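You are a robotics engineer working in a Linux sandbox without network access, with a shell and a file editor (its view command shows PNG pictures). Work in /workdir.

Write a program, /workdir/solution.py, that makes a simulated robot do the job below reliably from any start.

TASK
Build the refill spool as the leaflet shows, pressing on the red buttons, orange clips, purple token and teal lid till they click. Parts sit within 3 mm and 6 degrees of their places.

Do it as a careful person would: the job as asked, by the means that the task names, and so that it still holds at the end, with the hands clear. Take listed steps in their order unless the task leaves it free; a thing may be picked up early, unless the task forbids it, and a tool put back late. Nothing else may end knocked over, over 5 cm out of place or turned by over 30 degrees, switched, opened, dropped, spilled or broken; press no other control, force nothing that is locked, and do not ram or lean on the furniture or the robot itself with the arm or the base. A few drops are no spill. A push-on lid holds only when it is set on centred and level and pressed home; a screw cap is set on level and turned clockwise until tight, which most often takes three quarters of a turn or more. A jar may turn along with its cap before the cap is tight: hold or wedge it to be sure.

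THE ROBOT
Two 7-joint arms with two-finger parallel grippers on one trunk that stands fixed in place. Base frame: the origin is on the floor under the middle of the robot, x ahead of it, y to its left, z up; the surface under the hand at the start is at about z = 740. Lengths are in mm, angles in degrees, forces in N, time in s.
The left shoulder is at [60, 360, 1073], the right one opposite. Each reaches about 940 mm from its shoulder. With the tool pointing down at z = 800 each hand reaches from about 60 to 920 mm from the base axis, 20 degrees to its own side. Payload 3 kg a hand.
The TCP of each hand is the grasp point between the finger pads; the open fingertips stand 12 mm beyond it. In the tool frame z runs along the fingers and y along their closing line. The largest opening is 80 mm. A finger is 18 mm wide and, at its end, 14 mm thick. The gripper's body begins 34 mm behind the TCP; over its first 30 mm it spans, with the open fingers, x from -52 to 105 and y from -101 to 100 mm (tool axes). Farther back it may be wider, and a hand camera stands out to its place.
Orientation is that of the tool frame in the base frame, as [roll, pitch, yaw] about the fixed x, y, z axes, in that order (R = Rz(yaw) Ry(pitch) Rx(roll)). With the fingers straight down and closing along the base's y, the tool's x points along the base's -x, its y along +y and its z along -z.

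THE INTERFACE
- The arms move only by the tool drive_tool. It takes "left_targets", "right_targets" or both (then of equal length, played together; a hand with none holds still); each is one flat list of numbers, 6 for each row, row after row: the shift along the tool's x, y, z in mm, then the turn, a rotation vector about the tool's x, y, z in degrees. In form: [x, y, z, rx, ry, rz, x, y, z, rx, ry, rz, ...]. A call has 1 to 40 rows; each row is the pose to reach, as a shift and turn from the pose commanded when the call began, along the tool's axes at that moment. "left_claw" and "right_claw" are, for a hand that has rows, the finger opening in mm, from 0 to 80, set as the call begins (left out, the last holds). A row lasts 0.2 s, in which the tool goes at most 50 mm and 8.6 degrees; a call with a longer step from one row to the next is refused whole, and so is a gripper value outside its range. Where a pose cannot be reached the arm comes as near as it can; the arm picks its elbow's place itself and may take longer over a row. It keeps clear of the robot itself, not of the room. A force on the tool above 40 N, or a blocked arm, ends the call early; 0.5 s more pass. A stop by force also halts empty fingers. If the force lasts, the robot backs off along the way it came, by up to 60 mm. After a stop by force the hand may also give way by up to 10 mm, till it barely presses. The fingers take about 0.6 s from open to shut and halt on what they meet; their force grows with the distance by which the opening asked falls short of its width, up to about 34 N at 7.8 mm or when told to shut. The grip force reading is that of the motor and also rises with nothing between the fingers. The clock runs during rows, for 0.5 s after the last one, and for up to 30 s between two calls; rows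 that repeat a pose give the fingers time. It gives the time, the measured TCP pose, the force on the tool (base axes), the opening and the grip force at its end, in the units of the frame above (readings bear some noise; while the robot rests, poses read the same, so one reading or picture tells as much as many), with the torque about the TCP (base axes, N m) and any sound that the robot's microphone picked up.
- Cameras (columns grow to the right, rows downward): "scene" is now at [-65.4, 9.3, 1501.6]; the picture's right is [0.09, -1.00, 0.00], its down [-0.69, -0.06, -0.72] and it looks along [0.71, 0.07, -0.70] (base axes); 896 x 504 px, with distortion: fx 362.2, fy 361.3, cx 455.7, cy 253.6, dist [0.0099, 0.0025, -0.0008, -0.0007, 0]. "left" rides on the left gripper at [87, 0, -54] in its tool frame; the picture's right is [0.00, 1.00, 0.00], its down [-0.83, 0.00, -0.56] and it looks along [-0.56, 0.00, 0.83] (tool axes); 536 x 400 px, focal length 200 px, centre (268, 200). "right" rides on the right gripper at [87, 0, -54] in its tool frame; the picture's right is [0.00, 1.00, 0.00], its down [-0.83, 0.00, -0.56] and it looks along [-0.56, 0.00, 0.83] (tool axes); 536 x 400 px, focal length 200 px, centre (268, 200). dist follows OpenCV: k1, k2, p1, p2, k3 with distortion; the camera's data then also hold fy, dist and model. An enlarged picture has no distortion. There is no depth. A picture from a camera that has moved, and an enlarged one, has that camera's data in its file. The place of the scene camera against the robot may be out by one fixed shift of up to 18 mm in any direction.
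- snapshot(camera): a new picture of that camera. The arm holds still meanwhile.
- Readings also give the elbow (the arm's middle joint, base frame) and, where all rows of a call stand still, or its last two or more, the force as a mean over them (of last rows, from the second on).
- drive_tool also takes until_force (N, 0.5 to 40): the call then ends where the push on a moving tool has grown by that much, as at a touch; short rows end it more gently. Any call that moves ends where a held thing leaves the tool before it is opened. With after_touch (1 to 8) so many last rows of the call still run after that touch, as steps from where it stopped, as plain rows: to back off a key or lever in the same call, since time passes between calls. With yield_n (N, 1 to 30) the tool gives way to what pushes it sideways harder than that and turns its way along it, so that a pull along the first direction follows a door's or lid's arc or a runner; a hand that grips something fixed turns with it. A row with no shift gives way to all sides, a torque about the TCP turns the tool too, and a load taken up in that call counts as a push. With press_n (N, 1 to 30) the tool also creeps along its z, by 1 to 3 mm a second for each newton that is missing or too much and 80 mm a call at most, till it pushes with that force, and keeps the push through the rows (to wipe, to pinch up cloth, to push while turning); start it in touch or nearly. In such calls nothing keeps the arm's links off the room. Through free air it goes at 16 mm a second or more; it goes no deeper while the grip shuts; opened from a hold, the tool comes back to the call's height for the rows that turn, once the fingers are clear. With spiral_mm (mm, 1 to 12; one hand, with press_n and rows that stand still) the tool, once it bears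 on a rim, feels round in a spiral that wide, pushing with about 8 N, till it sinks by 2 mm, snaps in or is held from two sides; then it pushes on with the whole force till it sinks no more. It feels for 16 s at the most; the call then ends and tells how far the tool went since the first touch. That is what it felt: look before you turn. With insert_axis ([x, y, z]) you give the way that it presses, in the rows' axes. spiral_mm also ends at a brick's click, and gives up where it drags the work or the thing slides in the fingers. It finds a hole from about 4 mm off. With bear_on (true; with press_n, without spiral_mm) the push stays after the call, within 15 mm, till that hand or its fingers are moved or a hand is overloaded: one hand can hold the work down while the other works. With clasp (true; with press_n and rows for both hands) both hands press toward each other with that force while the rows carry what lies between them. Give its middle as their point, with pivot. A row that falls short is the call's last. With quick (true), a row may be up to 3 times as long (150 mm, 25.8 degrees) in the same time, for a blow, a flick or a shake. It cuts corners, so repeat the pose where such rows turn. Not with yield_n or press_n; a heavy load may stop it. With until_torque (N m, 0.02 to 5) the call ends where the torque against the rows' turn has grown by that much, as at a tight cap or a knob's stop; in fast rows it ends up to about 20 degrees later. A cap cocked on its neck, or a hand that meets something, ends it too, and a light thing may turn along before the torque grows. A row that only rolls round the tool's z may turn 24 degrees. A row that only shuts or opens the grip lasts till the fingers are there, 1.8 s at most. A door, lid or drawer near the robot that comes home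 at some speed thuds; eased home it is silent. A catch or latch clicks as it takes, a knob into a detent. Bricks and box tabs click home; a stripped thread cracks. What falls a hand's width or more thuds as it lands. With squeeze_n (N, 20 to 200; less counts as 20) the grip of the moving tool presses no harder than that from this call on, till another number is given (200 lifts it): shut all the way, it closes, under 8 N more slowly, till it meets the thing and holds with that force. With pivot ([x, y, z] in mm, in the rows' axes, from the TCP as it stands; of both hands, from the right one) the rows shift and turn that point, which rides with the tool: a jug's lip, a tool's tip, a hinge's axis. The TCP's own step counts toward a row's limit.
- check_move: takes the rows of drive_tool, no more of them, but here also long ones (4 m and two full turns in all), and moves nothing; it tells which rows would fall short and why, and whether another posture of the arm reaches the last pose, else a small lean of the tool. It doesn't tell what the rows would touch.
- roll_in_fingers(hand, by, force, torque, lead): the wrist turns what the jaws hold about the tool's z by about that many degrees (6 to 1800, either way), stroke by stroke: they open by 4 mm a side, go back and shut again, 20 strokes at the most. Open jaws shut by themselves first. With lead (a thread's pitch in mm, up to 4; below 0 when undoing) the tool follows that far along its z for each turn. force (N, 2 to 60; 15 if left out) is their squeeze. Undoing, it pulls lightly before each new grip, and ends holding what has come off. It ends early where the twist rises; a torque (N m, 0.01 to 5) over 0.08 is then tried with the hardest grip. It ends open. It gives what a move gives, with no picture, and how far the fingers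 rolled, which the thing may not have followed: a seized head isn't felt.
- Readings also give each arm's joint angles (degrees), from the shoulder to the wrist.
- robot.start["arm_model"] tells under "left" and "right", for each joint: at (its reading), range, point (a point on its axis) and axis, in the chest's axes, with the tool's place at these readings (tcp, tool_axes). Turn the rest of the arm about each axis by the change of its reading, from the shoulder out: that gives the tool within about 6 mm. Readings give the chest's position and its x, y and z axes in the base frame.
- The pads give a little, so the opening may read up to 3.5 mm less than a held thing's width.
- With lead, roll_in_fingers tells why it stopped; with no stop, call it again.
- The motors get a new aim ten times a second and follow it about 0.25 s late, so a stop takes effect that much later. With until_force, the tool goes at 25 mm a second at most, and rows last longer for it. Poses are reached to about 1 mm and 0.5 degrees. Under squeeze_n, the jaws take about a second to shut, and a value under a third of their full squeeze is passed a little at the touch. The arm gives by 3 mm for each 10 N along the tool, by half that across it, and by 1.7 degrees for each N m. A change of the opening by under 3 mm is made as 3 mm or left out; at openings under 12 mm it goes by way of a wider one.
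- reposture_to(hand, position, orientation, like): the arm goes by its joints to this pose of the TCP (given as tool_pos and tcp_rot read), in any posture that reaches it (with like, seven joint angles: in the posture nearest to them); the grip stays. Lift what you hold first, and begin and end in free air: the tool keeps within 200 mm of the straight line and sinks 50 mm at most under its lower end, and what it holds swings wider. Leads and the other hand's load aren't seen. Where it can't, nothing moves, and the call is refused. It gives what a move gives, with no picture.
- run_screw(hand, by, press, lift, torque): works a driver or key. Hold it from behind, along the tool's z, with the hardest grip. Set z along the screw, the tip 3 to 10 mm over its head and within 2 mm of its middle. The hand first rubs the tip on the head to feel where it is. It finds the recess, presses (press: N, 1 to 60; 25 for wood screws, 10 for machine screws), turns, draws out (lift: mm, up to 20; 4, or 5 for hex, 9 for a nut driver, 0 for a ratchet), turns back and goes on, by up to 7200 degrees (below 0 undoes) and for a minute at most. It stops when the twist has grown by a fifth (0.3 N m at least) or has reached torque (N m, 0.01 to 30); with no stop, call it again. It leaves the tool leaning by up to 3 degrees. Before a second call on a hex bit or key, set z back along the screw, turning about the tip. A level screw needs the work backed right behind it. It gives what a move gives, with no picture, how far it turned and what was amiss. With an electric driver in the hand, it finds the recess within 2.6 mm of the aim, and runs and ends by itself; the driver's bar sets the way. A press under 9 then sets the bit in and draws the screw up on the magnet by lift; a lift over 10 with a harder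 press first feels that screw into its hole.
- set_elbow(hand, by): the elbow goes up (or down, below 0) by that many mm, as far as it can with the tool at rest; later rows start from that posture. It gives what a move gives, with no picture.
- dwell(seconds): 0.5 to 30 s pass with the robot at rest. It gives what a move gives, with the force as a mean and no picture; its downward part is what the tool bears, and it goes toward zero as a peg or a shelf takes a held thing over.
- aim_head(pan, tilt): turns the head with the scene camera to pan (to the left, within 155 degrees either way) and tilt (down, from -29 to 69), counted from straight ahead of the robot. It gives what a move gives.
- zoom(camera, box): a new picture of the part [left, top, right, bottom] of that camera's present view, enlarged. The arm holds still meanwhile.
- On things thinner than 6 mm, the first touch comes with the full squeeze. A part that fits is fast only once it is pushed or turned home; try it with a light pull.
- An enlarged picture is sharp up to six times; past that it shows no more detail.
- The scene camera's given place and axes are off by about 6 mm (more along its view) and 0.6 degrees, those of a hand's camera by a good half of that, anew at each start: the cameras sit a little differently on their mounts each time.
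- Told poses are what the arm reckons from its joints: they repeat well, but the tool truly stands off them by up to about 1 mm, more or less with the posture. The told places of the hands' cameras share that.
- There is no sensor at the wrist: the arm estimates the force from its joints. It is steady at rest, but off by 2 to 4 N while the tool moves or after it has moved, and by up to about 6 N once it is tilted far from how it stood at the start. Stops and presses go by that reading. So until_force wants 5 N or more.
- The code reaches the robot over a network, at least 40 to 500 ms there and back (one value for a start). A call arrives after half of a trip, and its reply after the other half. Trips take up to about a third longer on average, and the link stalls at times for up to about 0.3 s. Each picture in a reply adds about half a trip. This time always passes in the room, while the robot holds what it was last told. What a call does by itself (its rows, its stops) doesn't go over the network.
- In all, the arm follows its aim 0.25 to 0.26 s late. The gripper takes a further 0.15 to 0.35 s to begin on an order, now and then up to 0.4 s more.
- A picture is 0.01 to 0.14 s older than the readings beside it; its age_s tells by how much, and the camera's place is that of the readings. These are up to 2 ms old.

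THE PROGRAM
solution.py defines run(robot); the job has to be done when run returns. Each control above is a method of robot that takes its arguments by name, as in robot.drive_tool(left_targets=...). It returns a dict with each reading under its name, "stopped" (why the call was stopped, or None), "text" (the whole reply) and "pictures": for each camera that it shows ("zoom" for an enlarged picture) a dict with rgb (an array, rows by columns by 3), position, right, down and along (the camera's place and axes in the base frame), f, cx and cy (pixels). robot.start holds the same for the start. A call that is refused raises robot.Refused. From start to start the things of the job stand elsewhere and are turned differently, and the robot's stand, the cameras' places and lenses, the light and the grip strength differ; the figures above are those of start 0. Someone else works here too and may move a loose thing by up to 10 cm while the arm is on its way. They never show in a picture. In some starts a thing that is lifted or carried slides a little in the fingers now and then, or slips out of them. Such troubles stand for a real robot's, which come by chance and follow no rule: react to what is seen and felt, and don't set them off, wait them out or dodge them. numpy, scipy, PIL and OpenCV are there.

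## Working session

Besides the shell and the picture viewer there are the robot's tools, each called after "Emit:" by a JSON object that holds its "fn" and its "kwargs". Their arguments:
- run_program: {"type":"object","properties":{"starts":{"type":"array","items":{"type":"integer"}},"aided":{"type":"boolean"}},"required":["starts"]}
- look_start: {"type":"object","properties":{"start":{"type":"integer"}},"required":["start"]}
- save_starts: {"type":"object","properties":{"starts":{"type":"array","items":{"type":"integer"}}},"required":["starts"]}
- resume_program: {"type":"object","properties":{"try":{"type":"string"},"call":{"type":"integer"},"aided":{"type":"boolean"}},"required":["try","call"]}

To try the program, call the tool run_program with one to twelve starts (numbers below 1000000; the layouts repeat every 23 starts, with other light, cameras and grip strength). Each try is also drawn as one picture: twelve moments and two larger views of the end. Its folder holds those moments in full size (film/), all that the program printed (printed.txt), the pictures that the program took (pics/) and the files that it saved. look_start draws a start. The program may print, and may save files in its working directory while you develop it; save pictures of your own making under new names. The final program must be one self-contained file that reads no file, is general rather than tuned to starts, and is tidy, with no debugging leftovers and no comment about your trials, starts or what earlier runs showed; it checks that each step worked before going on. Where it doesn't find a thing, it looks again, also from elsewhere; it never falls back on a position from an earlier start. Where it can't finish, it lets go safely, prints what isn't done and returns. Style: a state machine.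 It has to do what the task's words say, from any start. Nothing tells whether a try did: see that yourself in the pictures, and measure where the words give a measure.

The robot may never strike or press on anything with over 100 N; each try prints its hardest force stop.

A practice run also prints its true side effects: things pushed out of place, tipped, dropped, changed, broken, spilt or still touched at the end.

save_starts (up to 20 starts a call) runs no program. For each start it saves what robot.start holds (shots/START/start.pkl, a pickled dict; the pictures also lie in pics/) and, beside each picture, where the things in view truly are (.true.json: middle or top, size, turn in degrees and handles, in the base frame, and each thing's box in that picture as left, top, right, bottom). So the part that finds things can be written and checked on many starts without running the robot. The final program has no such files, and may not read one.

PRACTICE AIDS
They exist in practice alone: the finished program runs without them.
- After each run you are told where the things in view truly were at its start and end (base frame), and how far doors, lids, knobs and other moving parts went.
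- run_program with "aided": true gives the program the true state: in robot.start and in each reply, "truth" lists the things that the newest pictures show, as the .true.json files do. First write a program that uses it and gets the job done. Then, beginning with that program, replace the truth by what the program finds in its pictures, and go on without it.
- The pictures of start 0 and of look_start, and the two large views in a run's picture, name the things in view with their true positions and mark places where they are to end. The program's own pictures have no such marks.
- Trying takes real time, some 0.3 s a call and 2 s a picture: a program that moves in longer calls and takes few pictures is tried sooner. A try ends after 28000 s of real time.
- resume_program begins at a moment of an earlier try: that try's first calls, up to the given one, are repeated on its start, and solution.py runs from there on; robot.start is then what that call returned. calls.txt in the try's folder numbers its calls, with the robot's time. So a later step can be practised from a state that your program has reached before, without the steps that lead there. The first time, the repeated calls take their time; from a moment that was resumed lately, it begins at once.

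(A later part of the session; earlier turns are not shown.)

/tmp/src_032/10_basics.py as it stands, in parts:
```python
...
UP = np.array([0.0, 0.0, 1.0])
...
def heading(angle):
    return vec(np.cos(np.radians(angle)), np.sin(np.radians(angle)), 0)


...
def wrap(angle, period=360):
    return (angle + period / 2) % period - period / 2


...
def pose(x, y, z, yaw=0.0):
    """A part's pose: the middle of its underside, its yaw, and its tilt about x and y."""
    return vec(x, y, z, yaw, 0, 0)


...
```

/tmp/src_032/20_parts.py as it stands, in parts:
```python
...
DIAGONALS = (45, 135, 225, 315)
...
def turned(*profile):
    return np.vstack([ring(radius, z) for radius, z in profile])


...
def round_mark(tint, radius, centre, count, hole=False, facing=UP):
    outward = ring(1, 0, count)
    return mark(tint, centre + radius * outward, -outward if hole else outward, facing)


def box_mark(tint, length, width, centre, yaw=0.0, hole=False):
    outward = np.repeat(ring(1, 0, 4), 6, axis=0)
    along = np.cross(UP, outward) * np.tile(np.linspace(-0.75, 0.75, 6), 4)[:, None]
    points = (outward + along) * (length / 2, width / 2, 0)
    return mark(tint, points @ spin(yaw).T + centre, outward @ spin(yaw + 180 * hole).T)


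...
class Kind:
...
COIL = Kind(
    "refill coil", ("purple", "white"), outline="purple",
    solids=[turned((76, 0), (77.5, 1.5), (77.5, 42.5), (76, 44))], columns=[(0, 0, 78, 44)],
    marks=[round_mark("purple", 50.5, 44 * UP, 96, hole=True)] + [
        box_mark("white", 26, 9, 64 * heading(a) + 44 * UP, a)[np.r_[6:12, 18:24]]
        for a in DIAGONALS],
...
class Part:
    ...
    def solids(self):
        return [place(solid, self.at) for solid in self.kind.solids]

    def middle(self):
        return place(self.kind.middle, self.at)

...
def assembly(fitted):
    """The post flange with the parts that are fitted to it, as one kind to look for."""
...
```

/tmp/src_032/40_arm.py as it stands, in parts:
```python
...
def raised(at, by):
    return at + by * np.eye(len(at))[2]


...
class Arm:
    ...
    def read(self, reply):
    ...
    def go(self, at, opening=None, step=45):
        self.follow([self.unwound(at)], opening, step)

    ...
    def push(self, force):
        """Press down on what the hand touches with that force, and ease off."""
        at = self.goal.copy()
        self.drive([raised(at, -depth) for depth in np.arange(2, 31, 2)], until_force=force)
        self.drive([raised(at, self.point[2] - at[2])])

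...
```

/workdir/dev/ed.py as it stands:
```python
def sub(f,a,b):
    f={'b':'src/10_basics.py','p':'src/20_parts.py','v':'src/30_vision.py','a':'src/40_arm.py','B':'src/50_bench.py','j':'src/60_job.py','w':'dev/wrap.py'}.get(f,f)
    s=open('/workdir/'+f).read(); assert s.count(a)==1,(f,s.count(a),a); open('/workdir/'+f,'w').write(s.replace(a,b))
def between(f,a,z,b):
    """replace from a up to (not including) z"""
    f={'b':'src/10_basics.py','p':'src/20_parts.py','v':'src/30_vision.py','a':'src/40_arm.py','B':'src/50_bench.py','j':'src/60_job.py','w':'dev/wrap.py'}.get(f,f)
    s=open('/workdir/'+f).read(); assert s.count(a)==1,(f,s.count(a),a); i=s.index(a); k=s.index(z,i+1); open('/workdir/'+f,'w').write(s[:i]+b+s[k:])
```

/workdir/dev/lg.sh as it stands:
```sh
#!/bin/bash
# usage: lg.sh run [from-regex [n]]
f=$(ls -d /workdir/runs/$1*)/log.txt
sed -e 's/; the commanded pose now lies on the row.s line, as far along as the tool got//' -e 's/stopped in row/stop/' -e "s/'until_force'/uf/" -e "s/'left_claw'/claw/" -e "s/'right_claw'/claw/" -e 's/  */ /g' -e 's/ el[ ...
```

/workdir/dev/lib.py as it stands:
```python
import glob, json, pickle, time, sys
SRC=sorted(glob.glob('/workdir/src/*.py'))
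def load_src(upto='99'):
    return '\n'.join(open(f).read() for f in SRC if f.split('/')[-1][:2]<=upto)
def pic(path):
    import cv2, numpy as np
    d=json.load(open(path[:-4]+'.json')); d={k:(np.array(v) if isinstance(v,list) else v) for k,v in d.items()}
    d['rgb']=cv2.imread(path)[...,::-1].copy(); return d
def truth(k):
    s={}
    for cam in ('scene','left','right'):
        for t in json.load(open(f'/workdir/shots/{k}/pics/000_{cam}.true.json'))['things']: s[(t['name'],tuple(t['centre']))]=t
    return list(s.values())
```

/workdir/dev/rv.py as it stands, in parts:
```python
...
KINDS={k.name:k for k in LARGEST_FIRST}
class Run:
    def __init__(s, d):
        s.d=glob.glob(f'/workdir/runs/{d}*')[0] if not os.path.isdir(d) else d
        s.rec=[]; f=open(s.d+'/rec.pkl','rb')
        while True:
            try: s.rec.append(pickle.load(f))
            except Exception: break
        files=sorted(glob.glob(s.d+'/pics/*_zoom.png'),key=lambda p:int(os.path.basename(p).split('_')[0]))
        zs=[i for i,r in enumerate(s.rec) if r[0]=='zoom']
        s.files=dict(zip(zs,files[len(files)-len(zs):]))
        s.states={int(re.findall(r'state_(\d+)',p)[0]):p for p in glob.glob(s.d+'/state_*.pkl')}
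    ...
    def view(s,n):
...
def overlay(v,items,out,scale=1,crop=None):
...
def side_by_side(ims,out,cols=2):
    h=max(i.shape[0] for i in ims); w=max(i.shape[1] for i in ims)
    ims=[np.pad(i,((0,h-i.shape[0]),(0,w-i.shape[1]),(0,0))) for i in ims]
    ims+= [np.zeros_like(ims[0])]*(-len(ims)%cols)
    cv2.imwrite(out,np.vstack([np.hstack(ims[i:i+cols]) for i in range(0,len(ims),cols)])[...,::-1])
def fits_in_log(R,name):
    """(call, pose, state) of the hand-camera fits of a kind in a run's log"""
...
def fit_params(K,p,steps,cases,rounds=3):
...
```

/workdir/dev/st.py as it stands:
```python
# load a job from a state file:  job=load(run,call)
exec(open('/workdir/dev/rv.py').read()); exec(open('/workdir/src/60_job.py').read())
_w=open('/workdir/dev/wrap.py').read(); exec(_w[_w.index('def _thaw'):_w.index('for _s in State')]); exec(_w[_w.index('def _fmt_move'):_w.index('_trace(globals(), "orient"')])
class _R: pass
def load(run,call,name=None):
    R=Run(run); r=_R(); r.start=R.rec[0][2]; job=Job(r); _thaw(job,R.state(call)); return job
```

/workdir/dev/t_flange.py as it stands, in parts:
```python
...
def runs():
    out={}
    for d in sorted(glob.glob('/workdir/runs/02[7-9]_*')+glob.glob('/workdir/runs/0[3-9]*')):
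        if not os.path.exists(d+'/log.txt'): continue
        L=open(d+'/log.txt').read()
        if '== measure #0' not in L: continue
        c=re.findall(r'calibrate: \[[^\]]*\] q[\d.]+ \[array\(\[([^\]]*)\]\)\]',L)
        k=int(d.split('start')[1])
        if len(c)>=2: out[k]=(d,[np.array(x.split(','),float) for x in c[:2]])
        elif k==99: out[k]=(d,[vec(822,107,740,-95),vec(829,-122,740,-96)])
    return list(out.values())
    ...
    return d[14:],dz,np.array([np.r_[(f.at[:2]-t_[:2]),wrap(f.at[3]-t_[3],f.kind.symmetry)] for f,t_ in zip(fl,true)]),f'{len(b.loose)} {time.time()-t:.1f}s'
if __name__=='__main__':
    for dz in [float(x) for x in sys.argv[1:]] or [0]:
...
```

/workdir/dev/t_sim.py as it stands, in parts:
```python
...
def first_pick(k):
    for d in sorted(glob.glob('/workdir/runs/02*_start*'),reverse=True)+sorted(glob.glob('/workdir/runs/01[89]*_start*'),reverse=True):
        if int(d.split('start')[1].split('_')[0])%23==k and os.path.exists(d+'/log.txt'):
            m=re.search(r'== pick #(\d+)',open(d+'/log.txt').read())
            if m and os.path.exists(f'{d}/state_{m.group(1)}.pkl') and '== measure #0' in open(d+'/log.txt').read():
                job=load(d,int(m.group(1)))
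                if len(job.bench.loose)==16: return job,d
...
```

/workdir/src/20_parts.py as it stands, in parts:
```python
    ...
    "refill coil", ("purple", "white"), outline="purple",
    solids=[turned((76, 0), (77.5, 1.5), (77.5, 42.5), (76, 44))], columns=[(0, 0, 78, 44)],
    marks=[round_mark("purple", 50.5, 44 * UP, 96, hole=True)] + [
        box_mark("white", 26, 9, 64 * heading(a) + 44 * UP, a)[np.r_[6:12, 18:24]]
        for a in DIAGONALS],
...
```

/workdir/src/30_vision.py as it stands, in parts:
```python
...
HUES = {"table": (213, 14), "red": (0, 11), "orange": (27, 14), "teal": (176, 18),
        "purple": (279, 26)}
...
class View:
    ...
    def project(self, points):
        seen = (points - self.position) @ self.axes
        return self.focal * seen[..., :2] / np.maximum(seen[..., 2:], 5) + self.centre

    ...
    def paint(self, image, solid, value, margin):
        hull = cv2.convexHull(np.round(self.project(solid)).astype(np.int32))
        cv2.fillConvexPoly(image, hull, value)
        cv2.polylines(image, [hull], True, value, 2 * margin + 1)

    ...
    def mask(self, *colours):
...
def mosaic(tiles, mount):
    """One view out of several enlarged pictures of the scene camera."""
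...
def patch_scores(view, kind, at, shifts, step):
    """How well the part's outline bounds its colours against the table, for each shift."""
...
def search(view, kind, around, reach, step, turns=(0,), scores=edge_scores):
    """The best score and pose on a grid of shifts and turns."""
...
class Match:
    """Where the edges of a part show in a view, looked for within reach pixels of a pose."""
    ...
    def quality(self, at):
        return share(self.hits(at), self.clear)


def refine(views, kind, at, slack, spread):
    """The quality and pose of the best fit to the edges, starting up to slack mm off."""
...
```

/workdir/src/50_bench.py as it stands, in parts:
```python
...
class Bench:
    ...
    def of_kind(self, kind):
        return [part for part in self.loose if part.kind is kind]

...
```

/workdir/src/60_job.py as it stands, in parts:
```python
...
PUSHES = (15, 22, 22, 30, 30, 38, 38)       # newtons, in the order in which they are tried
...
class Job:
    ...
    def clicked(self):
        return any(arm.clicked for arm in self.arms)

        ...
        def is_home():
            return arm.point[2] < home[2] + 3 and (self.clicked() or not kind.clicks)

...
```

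```bash
cd /workdir && cat > /tmp/c1.py <<'EOF'
exec(open('/workdir/dev/rv.py').read())
ims=[]
for r in ('032_start115','032_start101'):
    R=Run(r)
    for n,at,d,st in fits_in_log(R,'refill coil'):
        v=R.view(n); print(r,n,st,at,Match(v,COIL,at,2).quality(at))
        if st=='check' or len(ims)%2==0: ims.append(overlay(v,[(COIL,at)],None,1))
side_by_side(ims[:4],'/tmp/c.png',2)
EOF
python3 /tmp/c1.py
```

```text
032_start115 197 pick [876.58 329.39 740.3   -2.24   0.     0.  ] 0.6025641025641025
032_start115 199 pick [876.42 329.2  740.3   -2.37   0.     0.  ] 0.7401574803149606
032_start115 202 pick [   0.89  -62.36  -38.05 -120.      0.      0.12] 0.0
032_start115 218 check [709.19  61.09 744.3   23.62   0.     0.  ] 0.5042735042735043
032_start101 186 pick [779.01 332.77 739.4  -20.8    0.     0.  ] 0.5854700854700855
032_start101 188 pick [778.07 333.71 739.4  -21.94   0.     0.  ] 0.005208333333333333
032_start101 216 pick [723.76 338.54 739.4  249.49   0.     0.  ] 0.5854700854700855
032_start101 218 pick [723.81 338.74 739.4  249.31   0.     0.  ] 0.42023346303501946
032_start101 221 pick [  0.86 -61.66 -38.03 210.35   0.     0.23] 0.11442786069651742
032_start101 237 check [706.91  48.74 743.4  -72.08   0.     0.  ] 0.5512820512820513
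```

View /tmp/c.png

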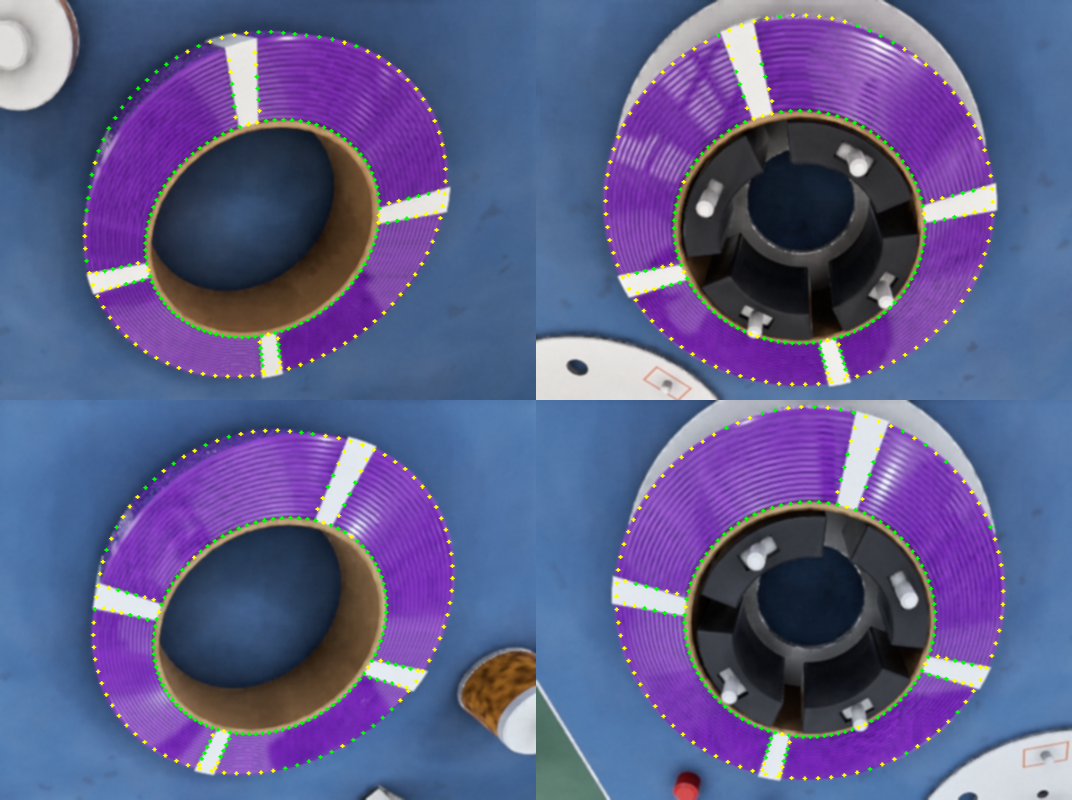

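```bash
cd /workdir && cat > /tmp/c2.py <<'EOF'
exec(open('/workdir/dev/rv.py').read())
cases=[]
for d in sorted(glob.glob('/workdir/runs/032_*')):
    R=Run(d)
    for n,at,dd,st in fits_in_log(R,'refill coil'):
        if at[2]<700: continue
        v=R.view(n); q=Match(v,COIL,at,2).quality(at)
        if q>0.45: cases.append((v,at,(3,3,0,3,0,0)))
print(len(cases))
def K(r0,r1,z1,z2,r3,top,ri,zi,w,zt,rc):
    return Kind("c",("purple","white"),outline="purple",solids=[turned((r0,0),(r1,z1),(r1,z2),(r3,top))],columns=[(0,0,78,min(top,zi,zt))],
      marks=[round_mark("purple",ri,zi*UP,96,hole=True)]+[box_mark("white",26,w,rc*heading(a)+zt*UP,a)[np.r_[6:12,18:24]] for a in DIAGONALS],grips=[],symmetry=90,entry=0)
p=fit_params(K,(76,77.5,1.5,42.5,76,44,50.5,44,9,44,64),(.6,.6,1,1,.6,.5,.3,.5,.4,.5,0),cases,3)
k=K(*p)
print([round(refine([v],k,at,2,sp)[0],2) for v,at,sp in cases])
print([refine([v],k,at,2,sp)[1][:4]-at[:4] for v,at,sp in cases[:12]])
EOF
time python3 /tmp/c2.py
```

```text
33
start 0.48608493649470563
0.606931881108727 [76.  78.1  3.5 42.5 76.  44.  50.5 44.   9.4 44.  64. ]
0.6397008677689108 [76.   78.1   4.   42.5  75.7  44.   50.65 43.75  9.4  44.   64.  ]
0.6545762026750988 [76.   78.1   2.5  42.5  75.55 44.   50.73 43.62  9.2  44.   64.  ]
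[np.float64(0.82), np.float64(0.69), np.float64(0.76), np.float64(0.83), np.float64(0.84), np.float64(0.81), np.float64(0.84), np.float64(0.64), np.float64(0.79), np.float64(0.84), np.float64(0.75), np.float64(0.81), np.float64(0.85), np.float64(0.78), np.float64(0.8), np.float64(0.81), np.float64(0.55), np.float64(0.79), np.float64(0.85), np.float64(0.77), np.float64(0.84), np.float64(0.82), np.float64(0.75), np.float64(0.81), np.float64(0.85), np.float64(0.7), np.float64(0.8), np.float64(0.82), np.float64(0.78), np.float64(0.8), np.float64(0.84), np.float64(0.54), np.float64(0.8)]
[array([ 0.26, -0.13,  0.  , -0.01]), array([ 0.53, -0.18,  0.  ,  0.1 ]), array([-0.09, -0.38,  0.  ,  0.05]), array([ 0.19, -0.09,  0.  ,  0.03]), array([-0.1 , -0.29,  0.  , -0.01]), array([-0.12, -0.27,  0.  , -0.01]), array([ 0.24, -0.16,  0.  ,  0.09]), array([ 0.47, -0.23,  0.  , -0.01]), array([ 0.36, -0.16,  0.  ,  0.02]), array([ 0.23, -0.19,  0.  ,  0.04]), array([ 0.46, -0.29,  0.  ,  0.02]), array([ 0.24, -0.35,  0.  , -0.02])]
real	0m30.858s
user	0m29.783s
sys	0m0.117s
```

```bash
cd /workdir && cat > /tmp/e3.py <<'EOF'
exec(open('/workdir/dev/ed.py').read())
sub('p','''solids=[turned((76, 0), (77.5, 1.5), (77.5, 42.5), (76, 44))], columns=[(0, 0, 78, 44)],
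    marks=[round_mark("purple", 50.5, 44 * UP, 96, hole=True)] + [
        box_mark("white", 26, 9, 64''','''solids=[turned((75.6, 0), (78.1, 2), (78.1, 42.4), (75.6, 44))], columns=[(0, 0, 78, 44)],
    marks=[round_mark("purple", 50.7, 43.6 * UP, 96, hole=True)] + [
        box_mark("white", 26, 9.2, 64''')
EOF
python3 /tmp/e3.py; W=200 dev/lg.sh 032_start102 "== fit.*cartridge" 34; for r in runs/032_*; do echo -n "$r: "; awk '/== press.*cartridge/{p=1} /== check/{p=0} p' $r/log.txt | grep -o "until_force': [0-9]*} \[[^]]*\]" | awk '{printf "%s %s | ", $2, $NF}'; grep -A30 "== fit.*cartridge" $r/log.txt | grep -m1 proud; done
```

```text
== fit #448 t767 silica gel cartridge
 route: lift [15. 15. 15. 15. 15. 35. 69. 91. 94.] len 435 of 426 
 #449 t769 l n4 [824.5 472.4 810.8] yaw120.0 F [0.4 0.4 0.6] w 13.0 
 #450 t774 l n19 [711.6 62. 889.9] yaw121.6 F [0.4 0.4 1.4] w 13.0 
 stayed: q0.70
 stayed: q0.70
 locate: spool q0.93 [711.64 61.24 740.4 -58.34] d [ 0.18 -0.54 0. -0.04] 
 #453 t776 l n4 [711.6 62. 889.7] yaw121.6 F [0.4 0.5 1.3] w 13.0 
 #454 t777 l n4 [711.4 60.7 876.1] yaw121.6 F [ 1.7 -0.2 0.8] w 13.0 
 #455 t782 l n20 {uf: 10} [711.5 61.1 836.2] yaw121.6 F [0.1 1.5 1. ] w 13.0 
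 #456 t783 l n1 {claw: 24.0} [711.5 61. 836.3] yaw121.6 F [0.2 1.4 1.5] w 23.9 
 #457 t785 l n5 [712.1 61. 876.2] yaw121.6 F [1.5 1. 0.7] w 23.9 
 fit: proud 23.1 
== press #457 t785 silica gel cartridge
 #458 t786 l n4 {claw: 0.0} [711.3 61.2 855.5] yaw121.6 F [0.2 1.2 0.4] w 0.0 
 #459 t791 l n21 {uf: 8} [711.9 61.3 824.8] yaw121.6 F [-0.1 -0.5 2.1] w 0.0 stop 20 (left hand): FORCE
 #460 t792 l n5 {uf: 8} [712. 61.1 824.8] yaw121.6 F [ 0.3 -0.5 1.5] w 0.0 stop 3 (left hand): FORCE
 #461 t794 l n5 [711.6 61.5 854.6] yaw121.6 F [0.9 0.6 1. ] w 0.0 
== check #461 t794 silica gel cartridge
 #462 t796 l n4 {claw: 80.0} [711.3 61.5 885.3] yaw121.6 F [ 1.5 1.1 -0.1] w 79.9 
 locate: spool q0.98 [712.49 61.28 740.4 -58.32] d [0.85 0.04 0. 0.02] 
 refine: silica gel cartridge q0.92 [714.67 60.85 757.9 1.68 0. 0. ] d [ 2.18 -0.43 0. 0. 0. 0. ] 
== survey #464 t796 silica gel cartridge
 #465 t798 l n4 [712.2 61.4 889.8] yaw121.6 F [ 1. -1.1 -1.6] w 79.9 
 #466 t802 l n17 [ 379.4 549.1 1000.3] yaw-179.9 F [1.7 0.8 0.2] w 79.9 
 #467 t804 l n0 {'hand': 'left', 'position': [380.0, 550.0, 1000.0], 'orientation': [180, 0, 180], 'like': [-12, -27, -20, 156, -12, 50, -22]} [379.9 550.5 999.6] yaw-179.9 F [ 1. -0.3 1. ] w 79.9 
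 locate: spool q0.57 [713.9 60.35 740.4 -58.69] d [ 1.41 -0.93 0. -0.37] 
== plan #469 t804 
 plan: State.PICK vented lid [ 904.12 -303.17 740.4 -27.4 ] right grip(30,0,0) w56 lean 20+0 -> [ 815. -345. 740.4 -27.4] seat=False cost 20.3 
== pick #469 t804 vented lid
 #470 t811 r n28 [ 828.1 -308.6 889.9] yaw2.6 F [-0.8 -1.9 -0.2] w 79.9 
 #471 t813 r n6 {claw: 72.0} [ 901.5 -303.7 889.6] yaw2.5 F [-0.5 -0.1 -2.5] w 72.0 
 #472 t815 r n5 [ 901.3 -303.8 831.5] yaw2.5 F [-0.2 -1.3 -2.5] w 72.0 
 locate: vented lid q0.98 [ 903.84 -303.53 740.4 -28.02] d [-0.28 -0.35 0. -0.62] 
runs/032_start100: 8} 870.2] | 8} 870.2] | 15} 846.8] | 22} 843.3] | 22} 823.3] |   fit: proud 46.9 
runs/032_start101: 8} ] | 8} ] |   fit: proud 22.3 
runs/032_start102: 8} 824.8] | 8} 824.8] |   fit: proud 23.1 
runs/032_start103: 8} ] | 8} ] |   fit: proud 23.6 
runs/032_start115: 8} 823.1] | 8} 823.1] |   fit: proud 23.5 
runs/032_start116: runs/032_start117: 8} 822.4] | 8} 822.4] |   fit: proud 23.5 
runs/032_start118: 8} 823.3] | 8} 823.3] |   fit: proud 22.7 
runs/032_start119: 8} 824.2] | 8} 824.3] |   fit: proud 22.2 
runs/032_start120: 8} ] | 8} ] |   fit: proud 23.2 
runs/032_start121: 8} 863.9] | 8} 863.9] | 15} 861.1] | 22} 830.7] | 22} 823.6] |   fit: proud 40.4 
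runs/032_start99: 
```

```bash
cd /workdir && for r in runs/032_* runs/028_*; do echo -n "$r: "; awk '/== press.*cartridge/{p=1} /== check/{p=0} p' $r/log.txt | grep "until_force" | sed -E "s/.*until_force': ([0-9]+)\} \[ *[-0-9.]+ +[-0-9.]+ +([0-9.]+) *\].*/\1:\2/" | xargs echo -n; echo -n "   coil: "; awk '/== press.*coil/{p=1} /== check/{p=0} p' $r/log.txt | grep "until_force" | sed -E "s/.*until_force': ([0-9]+)\} \[ *[-0-9.]+ +[-0-9.]+ +([0-9.]+) *\].*/\1:\2/" | xargs echo -n; echo -n "  table "; grep feel_table $r/log.txt | tail -1 | awk '{print $2}'; done; python3 - <<'EOF'
from PIL import Image
im=Image.open('/workdir/start0/pics/000_scene.png'); print(im.size)
EOF
ls /workdir/pics /workdir/shots/0 /workdir/shots/0/pics
```

```text
runs/032_start100: 8:870.2 8:870.2 15:846.8 22:843.3 22:823.3   coil: 8:800.4 8:800.4  table 740.20
runs/032_start101: 8:822. 8:822.   coil: 8:799.3 8:799.3  table 739.40
runs/032_start102: 8:824.8 8:824.8   coil: 8:800. 8:800.1  table 740.40
runs/032_start103: 8:823. 8:823.   coil: 8:800.3 8:800.3  table 740.10
runs/032_start115: 8:823.1 8:823.1   coil: 8:800.1 8:800.1  table 740.30
runs/032_start116:    coil: 8:800.4 8:800.5  table 740.80
runs/032_start117: 8:822.4 8:822.4   coil: 8:799.4 8:799.4  table 739.30
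runs/032_start118: 8:823.3 8:823.3   coil: 8:800.4 8:800.5  table 740.40
runs/032_start119: 8:824.2 8:824.3   coil: 8:801.2 8:801.2  table 740.60
runs/032_start120: 8:823. 8:823.   coil: 8:800.1 8:800.  table 740.40
runs/032_start121: 8:863.9 8:863.9 15:861.1 22:830.7 22:823.6   coil: 8:800.6 8:800.6  table 740.30
runs/032_start99:    coil:   table runs/028_start56: 8:823.6 8:823.6   coil: 8:800.7 8:800.7  table 740.50
runs/028_start57: 8:823.4 8:823.4   coil: 8:800.6 8:800.6  table 740.60
runs/028_start74: 8:823.8 8:823.8   coil: 8:800.3 8:800.3  table 740.30
runs/028_start76: 8:853.4 8:853.3 15:843.5 22:823.4   coil: 8:799.8 8:799.8  table 740.90
runs/028_start78: 8:823.1 8:823.1   coil: 8:800.4 8:800.4  table 740.30
runs/028_start92: 8:851.8 8:851.7 15:843.1 22:823.5   coil: 8:800.5 8:800.5  table 740.30
runs/028_start93: 8:870.8 8:870.8 15:870.6 22:840.2 22:823.5   coil: 8:800.5 8:800.5  table 740.50
runs/028_start94: 8:823.3 8:823.3   coil: 8:800.5 8:800.5  table 740.40
runs/028_start95: 8:823.1 8:823.   coil: 8:800.2 8:800.2  table 740.20
runs/028_start96: 8:823.2 8:823.2   coil: 8:800.3 8:800.3  table 740.40
runs/028_start97: 8:822.9 8:822.8   coil: 8:800.1 8:800.1  table 739.90
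runs/028_start98: 8:869.8 8:869.6 15:851.5 22:843.1 22:842.9 30:822.8   coil: 8:800. 8:800.  table 740.40
(896, 504)
/workdir/pics:
a.png
m1.png
m2.png
m3.png
m_starts.png
o1.png
o2.png
s0.png
s1.png
s10.png
s11.png
s2.png
s3.png
s4.png
s5.png
s6.png
s7.png
s8.png
s9.png

/workdir/shots/0:
pics
start.pkl

/workdir/shots/0/pics:
000_left.json
000_left.png
000_left.true.json
000_right.json
000_right.png
000_right.true.json
000_scene.json
000_scene.png
000_scene.true.json
```

```bash
cd /workdir && cat > /tmp/e4.py <<'EOF'
exec(open('/workdir/dev/ed.py').read())
between('j','''        def is_home():''','''        arm.go(raised(arm.goal, 30), step=20)
        if not done''','''        def is_home(within):
            return arm.point[2] < home[2] + within and (self.clicked() or not kind.clicks)

        for force in PUSHES:
            if not is_home(1.2 if force < 30 else 2.5):
                arm.push(force)
        done, proud = is_home(3), arm.point[2] - home[2]
''')
EOF
python3 /tmp/e4.py; cat > /tmp/c3.py <<'EOF'
exec(open('/workdir/dev/st.py').read())
rows=[]
for d in sorted(glob.glob('/workdir/runs/032_*')+glob.glob('/workdir/runs/028_*')):
    L=open(d+'/log.txt').read().split('\n'); st=''
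    for i,l in enumerate(L):
        if l.startswith('=='): st=l.split()[1]
        m=re.match(r'\s+#(\d+) zoom (\w+)',L[i-1]); q=re.match(r'\s+locate: spool q([\d.]+) \[([^\]]*)\]',l)
        if m and q: rows.append((float(q.group(1)),d,int(m.group(1)),m.group(2),st,np.array(q.group(2).split(),float)))
rows.sort(key=lambda r:r[0])
for cam in ('scene','hand'):
    rr=[r for r in rows if (r[3]=='scene')==(cam=='scene')]
    print(cam,len(rr),np.percentile([r[0] for r in rr],[0,1,5,25,50]))
    for r in rr[:6]: print('  ',r[0],r[1][14:],r[2],r[4])
pickle.dump(rows,open('/tmp/spoolq.pkl','wb'))
ims=[]; seen=set()
for q,d,n,cam,st,at in rows:
    if cam!='scene' or d in seen: continue
    seen.add(d); R=Run(d); v=R.view(n); job=load(d,n); k=assembly(job.bench.fitted); at=pose(*at); c=v.project(at[:3]+30*UP).astype(int)
    ims.append(overlay(v,[(k,at)],None,3,(c[0]-100,c[1]-80,c[0]+100,c[1]+80))); print(d,n,q,len(job.bench.fitted))
    if len(ims)==4: break
side_by_side(ims,'/tmp/c.png',2)
EOF
python3 /tmp/c3.py
```

```text
scene 503 [0.57 0.58 0.6  0.7  0.78]
   0.57 032_start102 261 survey
   0.57 032_start102 297 survey
   0.57 032_start102 329 survey
   0.57 032_start102 469 survey
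   0.58 028_start92 243 survey
   0.58 028_start92 440 survey
hand 748 [0.48 0.53 0.64 0.81 0.91]
   0.48 032_start100 354 fit
   0.49 028_start74 345 pick
   0.49 032_start118 502 fit
   0.5 028_start74 681 fit
   0.5 032_start120 206 pick
   0.52 028_start57 234 check
/workdir/runs/032_start102 261 0.57 6
/workdir/runs/028_start92 243 0.58 6
/workdir/runs/032_start101 328 0.6 8
/workdir/runs/032_start119 244 0.6 6
```

View /tmp/c.png

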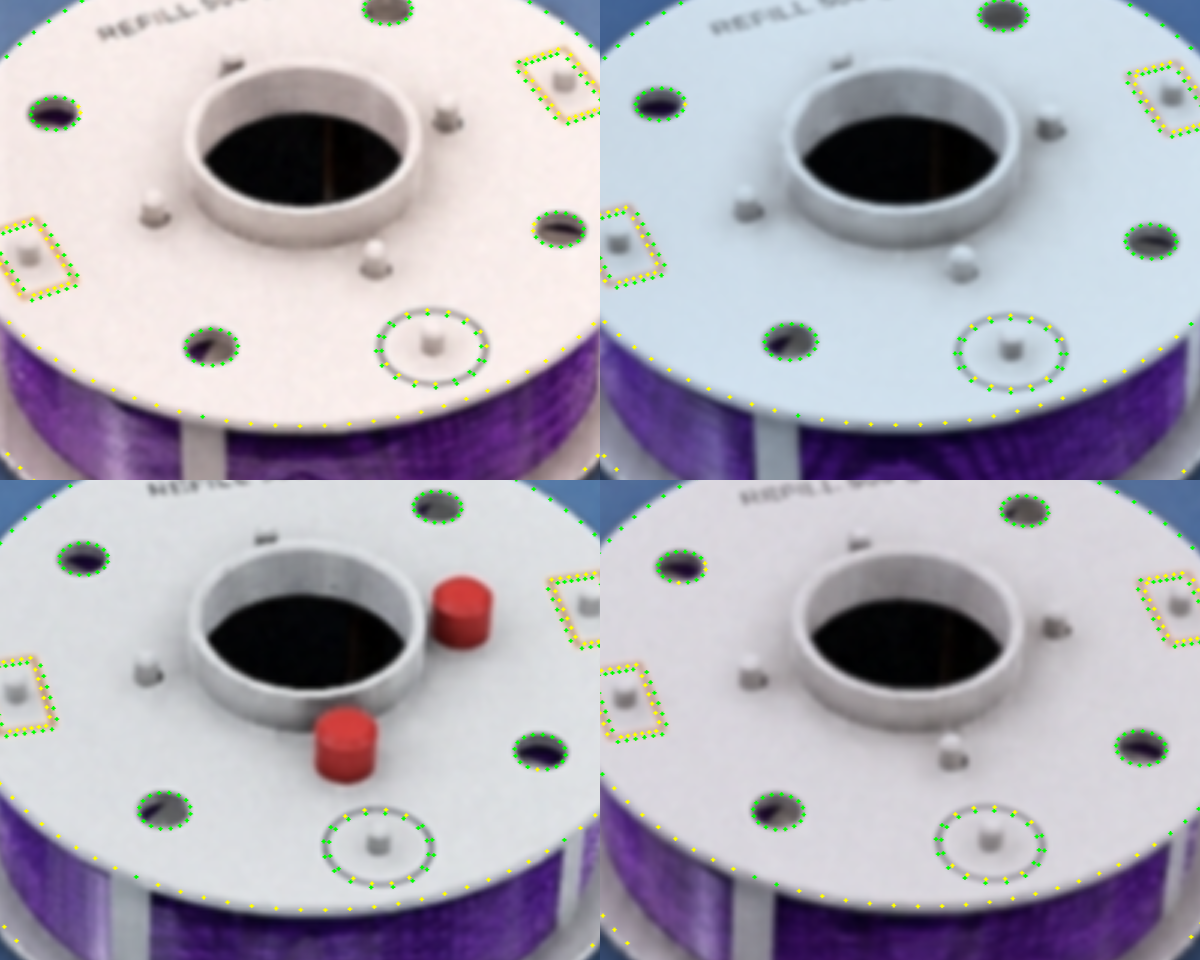

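```bash
cd /workdir && cat > dev/t_light.py <<'EOF'
# colour margins in the first survey of each run
exec(open('/workdir/dev/st.py').read())
from multiprocessing import Pool
def one(d):
    cv2.setNumThreads(1)
    try:
        R=Run(d); L=open(d+'/log.txt').read()
        if '== measure #0' not in L: return None
        n=int(re.search(r'== pick #(\d+)',L).group(1)); job=load(d,n)
        z=max(i for i in R.files if i<=n and R.rec[i][1]['camera']=='scene')
        v=mosaic([pic(R.files[z-1]),pic(R.files[z])],job.scene_mount)
    except Exception as e: return None
    h,s,val=cv2.split(cv2.cvtColor(v.rgb/255,cv2.COLOR_RGB2HSV))
    t=v.mask('table')>0
    out={'table':(np.median(h[t]),np.median(s[t]),np.median(val[t]))}
    for p in job.bench.loose:
        sc=patch_scores(v,p.kind,p.at,np.zeros((1,3)),3)[0]; q=Match(v,p.kind,p.at,2).quality(p.at)
        m=np.zeros_like(v.clear)
        for so in p.solids(): v.paint(m,so,1,0)
        m=cv2.erode(m,np.ones((5,5)))>0; c=p.kind.colours[0]
        hh=np.median(wrap(h[m&(s>0.3)]-HUES[c][0])) if c in HUES and (m&(s>0.3)).any() else 0
        out.setdefault(p.kind.name,[]).append((sc,q,hh,np.median(s[m]),np.median(val[m])/out['table'][2],np.median((s*val)[m])/out['table'][2]))
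    return d[14:],out
if __name__=='__main__':
    ds={int(d.split('start')[1].split('_')[0]):d for d in sorted(glob.glob('/workdir/runs/0*')) if os.path.exists(d+'/rec.pkl') and os.path.exists(d+'/log.txt') and '== measure #0' in open(d+'/log.txt').read()}
    with Pool(2) as p: res=[r for r in p.map(one,list(ds.values()),1) if r]
    print(len(res)); T=np.array([r[1]['table'] for r in res]); print('table h s v',T.min(0),T.mean(0),T.max(0))
    for k in KINDS:
        A=np.array([x for r in res for x in r[1].get(k,[])]); names=[r[0] for r in res for x in r[1].get(k,[])]
        print(k,len(A),'\n  min',A.min(0),' p5',np.percentile(A,5,0),'\n  mean',A.mean(0),'max',A.max(0),names[A[:,0].argmin()],names[A[:,1].argmin()])
EOF
time OMP_NUM_THREADS=1 python3 dev/t_light.py
```

```text
66
table h s v [211.85   0.36   0.49] [214.45   0.46   0.62] [217.16   0.55   0.77]
collar flange 66 
  min [0.   0.02 0.   0.01 1.29 0.01]  p5 [0.15 0.04 0.   0.01 1.3  0.02] 
  mean [0.9  0.74 0.   0.05 1.42 0.07] max [1.   0.89 0.   0.15 1.62 0.24] 019_start9 018_start1
refill coil 66 
  min [  0.05   0.03 -12.74   0.52   0.71   0.37]  p5 [ 0.12  0.05 -8.74  0.54  0.74  0.4 ] 
  mean [ 0.82  0.81 -1.09  0.59  0.84  0.45] max [ 1.    0.96 10.82  0.65  0.9   0.49] 019_start8 019_start8
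drier sleeve 66 
  min [ 0.04  0.02 -2.36  0.71  0.49  0.38]  p5 [ 0.12  0.04 -0.43  0.73  0.52  0.39] 
  mean [0.86 0.86 3.67 0.78 0.56 0.43] max [ 1.    1.   10.72  0.83  0.6   0.46] 019_start9 018_start5
vented lid 66 
  min [ 0.03  0.03 -7.72  0.54  0.82  0.42]  p5 [ 0.08  0.08 -5.62  0.54  0.96  0.56] 
  mean [0.84 0.84 0.26 0.6  1.16 0.67] max [ 1.    1.   31.1   0.66  1.34  0.81] 019_start9 018_start0
silica gel cartridge 66 
  min [ 0.02  0.07 -1.05  0.15  0.7   0.13]  p5 [ 0.14  0.08 -0.36  0.21  0.74  0.16] 
  mean [0.78 0.73 4.99 0.39 0.89 0.3 ] max [  1.     0.88 148.65   0.71   1.09   0.62] 018_start5 019_start8
lock button 264 
  min [   0.      0.   -145.94    0.38    0.55    0.33]  p5 [  0.     0.03 -50.05   0.54   0.72   0.42] 
  mean [ 0.89  0.88 -7.92  0.73  1.08  0.76] max [1.   1.   1.49 0.8  1.29 0.99] 018_start0 018_start1
purple token 66 
  min [  0.     0.   -65.71   0.38   0.72   0.33]  p5 [  0.03   0.03 -40.8    0.51   0.84   0.48] 
  mean [ 0.89  0.88 -2.69  0.64  1.19  0.76] max [ 1.    1.   11.2   0.7   1.32  0.88] 018_start0 018_start0
strand clip 132 
  min [   0.      0.   -173.87    0.33    0.71    0.26]  p5 [   0.      0.   -167.28    0.5     0.78    0.46] 
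  mean [  0.84   0.85 -14.39   0.73   1.12   0.82] max [1.   1.   4.48 0.83 1.55 1.18] 018_start0 018_start0
hub stave 264 
  min [0.01 0.03 0.   0.16 0.1  0.03]  p5 [0.09 0.1  0.   0.26 0.12 0.04] 
  mean [0.85 0.88 0.   0.41 0.18 0.06] max [1.   1.   0.   0.6  0.46 0.23] 018_start5 019_start9
real	0m12.630s
user	0m19.908s
sys	0m1.088s
```

```bash
cd /workdir && sed -i "s#glob.glob('/workdir/runs/0\*')#glob.glob('/workdir/runs/02[1-9]*')+glob.glob('/workdir/runs/0[3-9]*')#" dev/t_light.py && OMP_NUM_THREADS=1 python3 dev/t_light.py
```

```text
51
table h s v [211.85   0.38   0.49] [214.39   0.47   0.62] [217.16   0.55   0.77]
collar flange 51 
  min [1.   0.79 0.   0.01 1.29 0.01]  p5 [1.   0.8  0.   0.01 1.3  0.02] 
  mean [1.   0.83 0.   0.05 1.42 0.06] max [1.   0.89 0.   0.12 1.62 0.17] 022_start46 026_start53
refill coil 51 
  min [  0.38   0.8  -12.74   0.52   0.78   0.4 ]  p5 [ 0.68  0.84 -9.31  0.53  0.82  0.42] 
  mean [ 0.9   0.91 -1.34  0.59  0.85  0.45] max [1.   0.96 8.32 0.65 0.9  0.49] 032_start102 029_start96
drier sleeve 51 
  min [ 0.77  0.78 -2.36  0.72  0.51  0.39]  p5 [ 0.82  0.85 -0.49  0.75  0.52  0.41] 
  mean [0.95 0.96 3.66 0.78 0.56 0.43] max [ 1.    1.   10.72  0.83  0.6   0.46] 028_start97 028_start56
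vented lid 51 
  min [ 0.65  0.71 -7.72  0.54  1.08  0.61]  p5 [ 0.74  0.79 -5.44  0.54  1.11  0.63] 
  mean [ 0.94  0.95 -0.54  0.6   1.18  0.68] max [1.   1.   5.52 0.66 1.34 0.81] 023_start29 025_start51
silica gel cartridge 51 
  min [ 0.62  0.63 -1.05  0.15  0.7   0.13]  p5 [0.66 0.65 0.44 0.21 0.75 0.16] 
  mean [0.86 0.81 2.72 0.38 0.89 0.29] max [ 1.    0.88 14.16  0.53  1.09  0.49] 024_start30 028_start93
lock button 204 
  min [ 0.97  1.   -3.25  0.68  0.93  0.61]  p5 [ 1.    1.   -2.14  0.7   0.98  0.68] 
  mean [ 1.    1.   -0.5   0.75  1.12  0.8 ] max [1.   1.   1.49 0.8  1.27 0.95] 027_start72 022_start46
purple token 51 
  min [ 0.97  0.94 -8.14  0.59  1.15  0.71]  p5 [ 1.    0.96 -5.18  0.61  1.18  0.72] 
  mean [1.   0.99 1.77 0.65 1.23 0.8 ] max [ 1.    1.   11.2   0.7   1.32  0.88] 032_start102 032_start117
strand clip 102 
  min [ 0.83  0.83 -8.48  0.65  0.74  0.57]  p5 [ 0.87  0.89 -7.12  0.7   0.9   0.7 ] 
  mean [ 0.94  0.96 -2.56  0.75  1.17  0.86] max [1.   1.   4.48 0.82 1.55 1.18] 032_start121 027_start70
hub stave 204 
  min [0.68 0.76 0.   0.16 0.1  0.03]  p5 [0.77 0.89 0.   0.26 0.12 0.04] 
  mean [0.92 0.97 0.   0.41 0.17 0.05] max [1.   1.   0.   0.6  0.24 0.09] 027_start71 027_start77
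```

```bash
cd /workdir && cat > /tmp/c4.py <<'EOF'
exec(open('/workdir/dev/t_light.py').read().split("if __name__")[0])
ds={int(d.split('start')[1].split('_')[0]):d for d in sorted(glob.glob('/workdir/runs/02[1-9]*')+glob.glob('/workdir/runs/0[3-9]*')) if os.path.exists(d+'/log.txt') and '== measure #0' in open(d+'/log.txt').read()}
res=[r for r in map(one,ds.values()) if r]
res.sort(key=lambda r:r[1]['refill coil'][0][0]); ims=[]
for name,o in res[:4]:
    print(name,np.array(o['refill coil'][0]))
    d='/workdir/runs/'+name; R=Run(d); n=int(re.search(r'== pick #(\d+)',open(d+'/log.txt').read()).group(1)); job=load(d,n)
    z=max(i for i in R.files if i<=n and R.rec[i][1]['camera']=='scene'); v=mosaic([pic(R.files[z-1]),pic(R.files[z])],job.scene_mount)
    p=job.bench.of_kind(COIL)[0]; c=v.project(p.middle()).astype(int); box=(max(c[0]-120,0),max(c[1]-90,0),c[0]+120,c[1]+90)
    ims.append(overlay(v,[(COIL,p.at)],None,2,box))
    m=np.dstack([v.mask('purple')*255,v.mask('white')*255,v.mask('table')*255]); ims.append(cv2.resize(m[box[1]:box[3],box[0]:box[2]],None,fx=2,fy=2,interpolation=0))
side_by_side(ims,'/tmp/c.png',2)
EOF
python3 /tmp/c4.py
```

```text
032_start102 [0.38 0.87 6.25 0.58 0.84 0.44]
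023_start27 [0.65 0.84 5.82 0.62 0.85 0.45]
024_start33 [ 0.68  0.84 -4.82  0.61  0.85  0.46]
029_start96 [ 0.68  0.8  -7.38  0.58  0.84  0.45]
```

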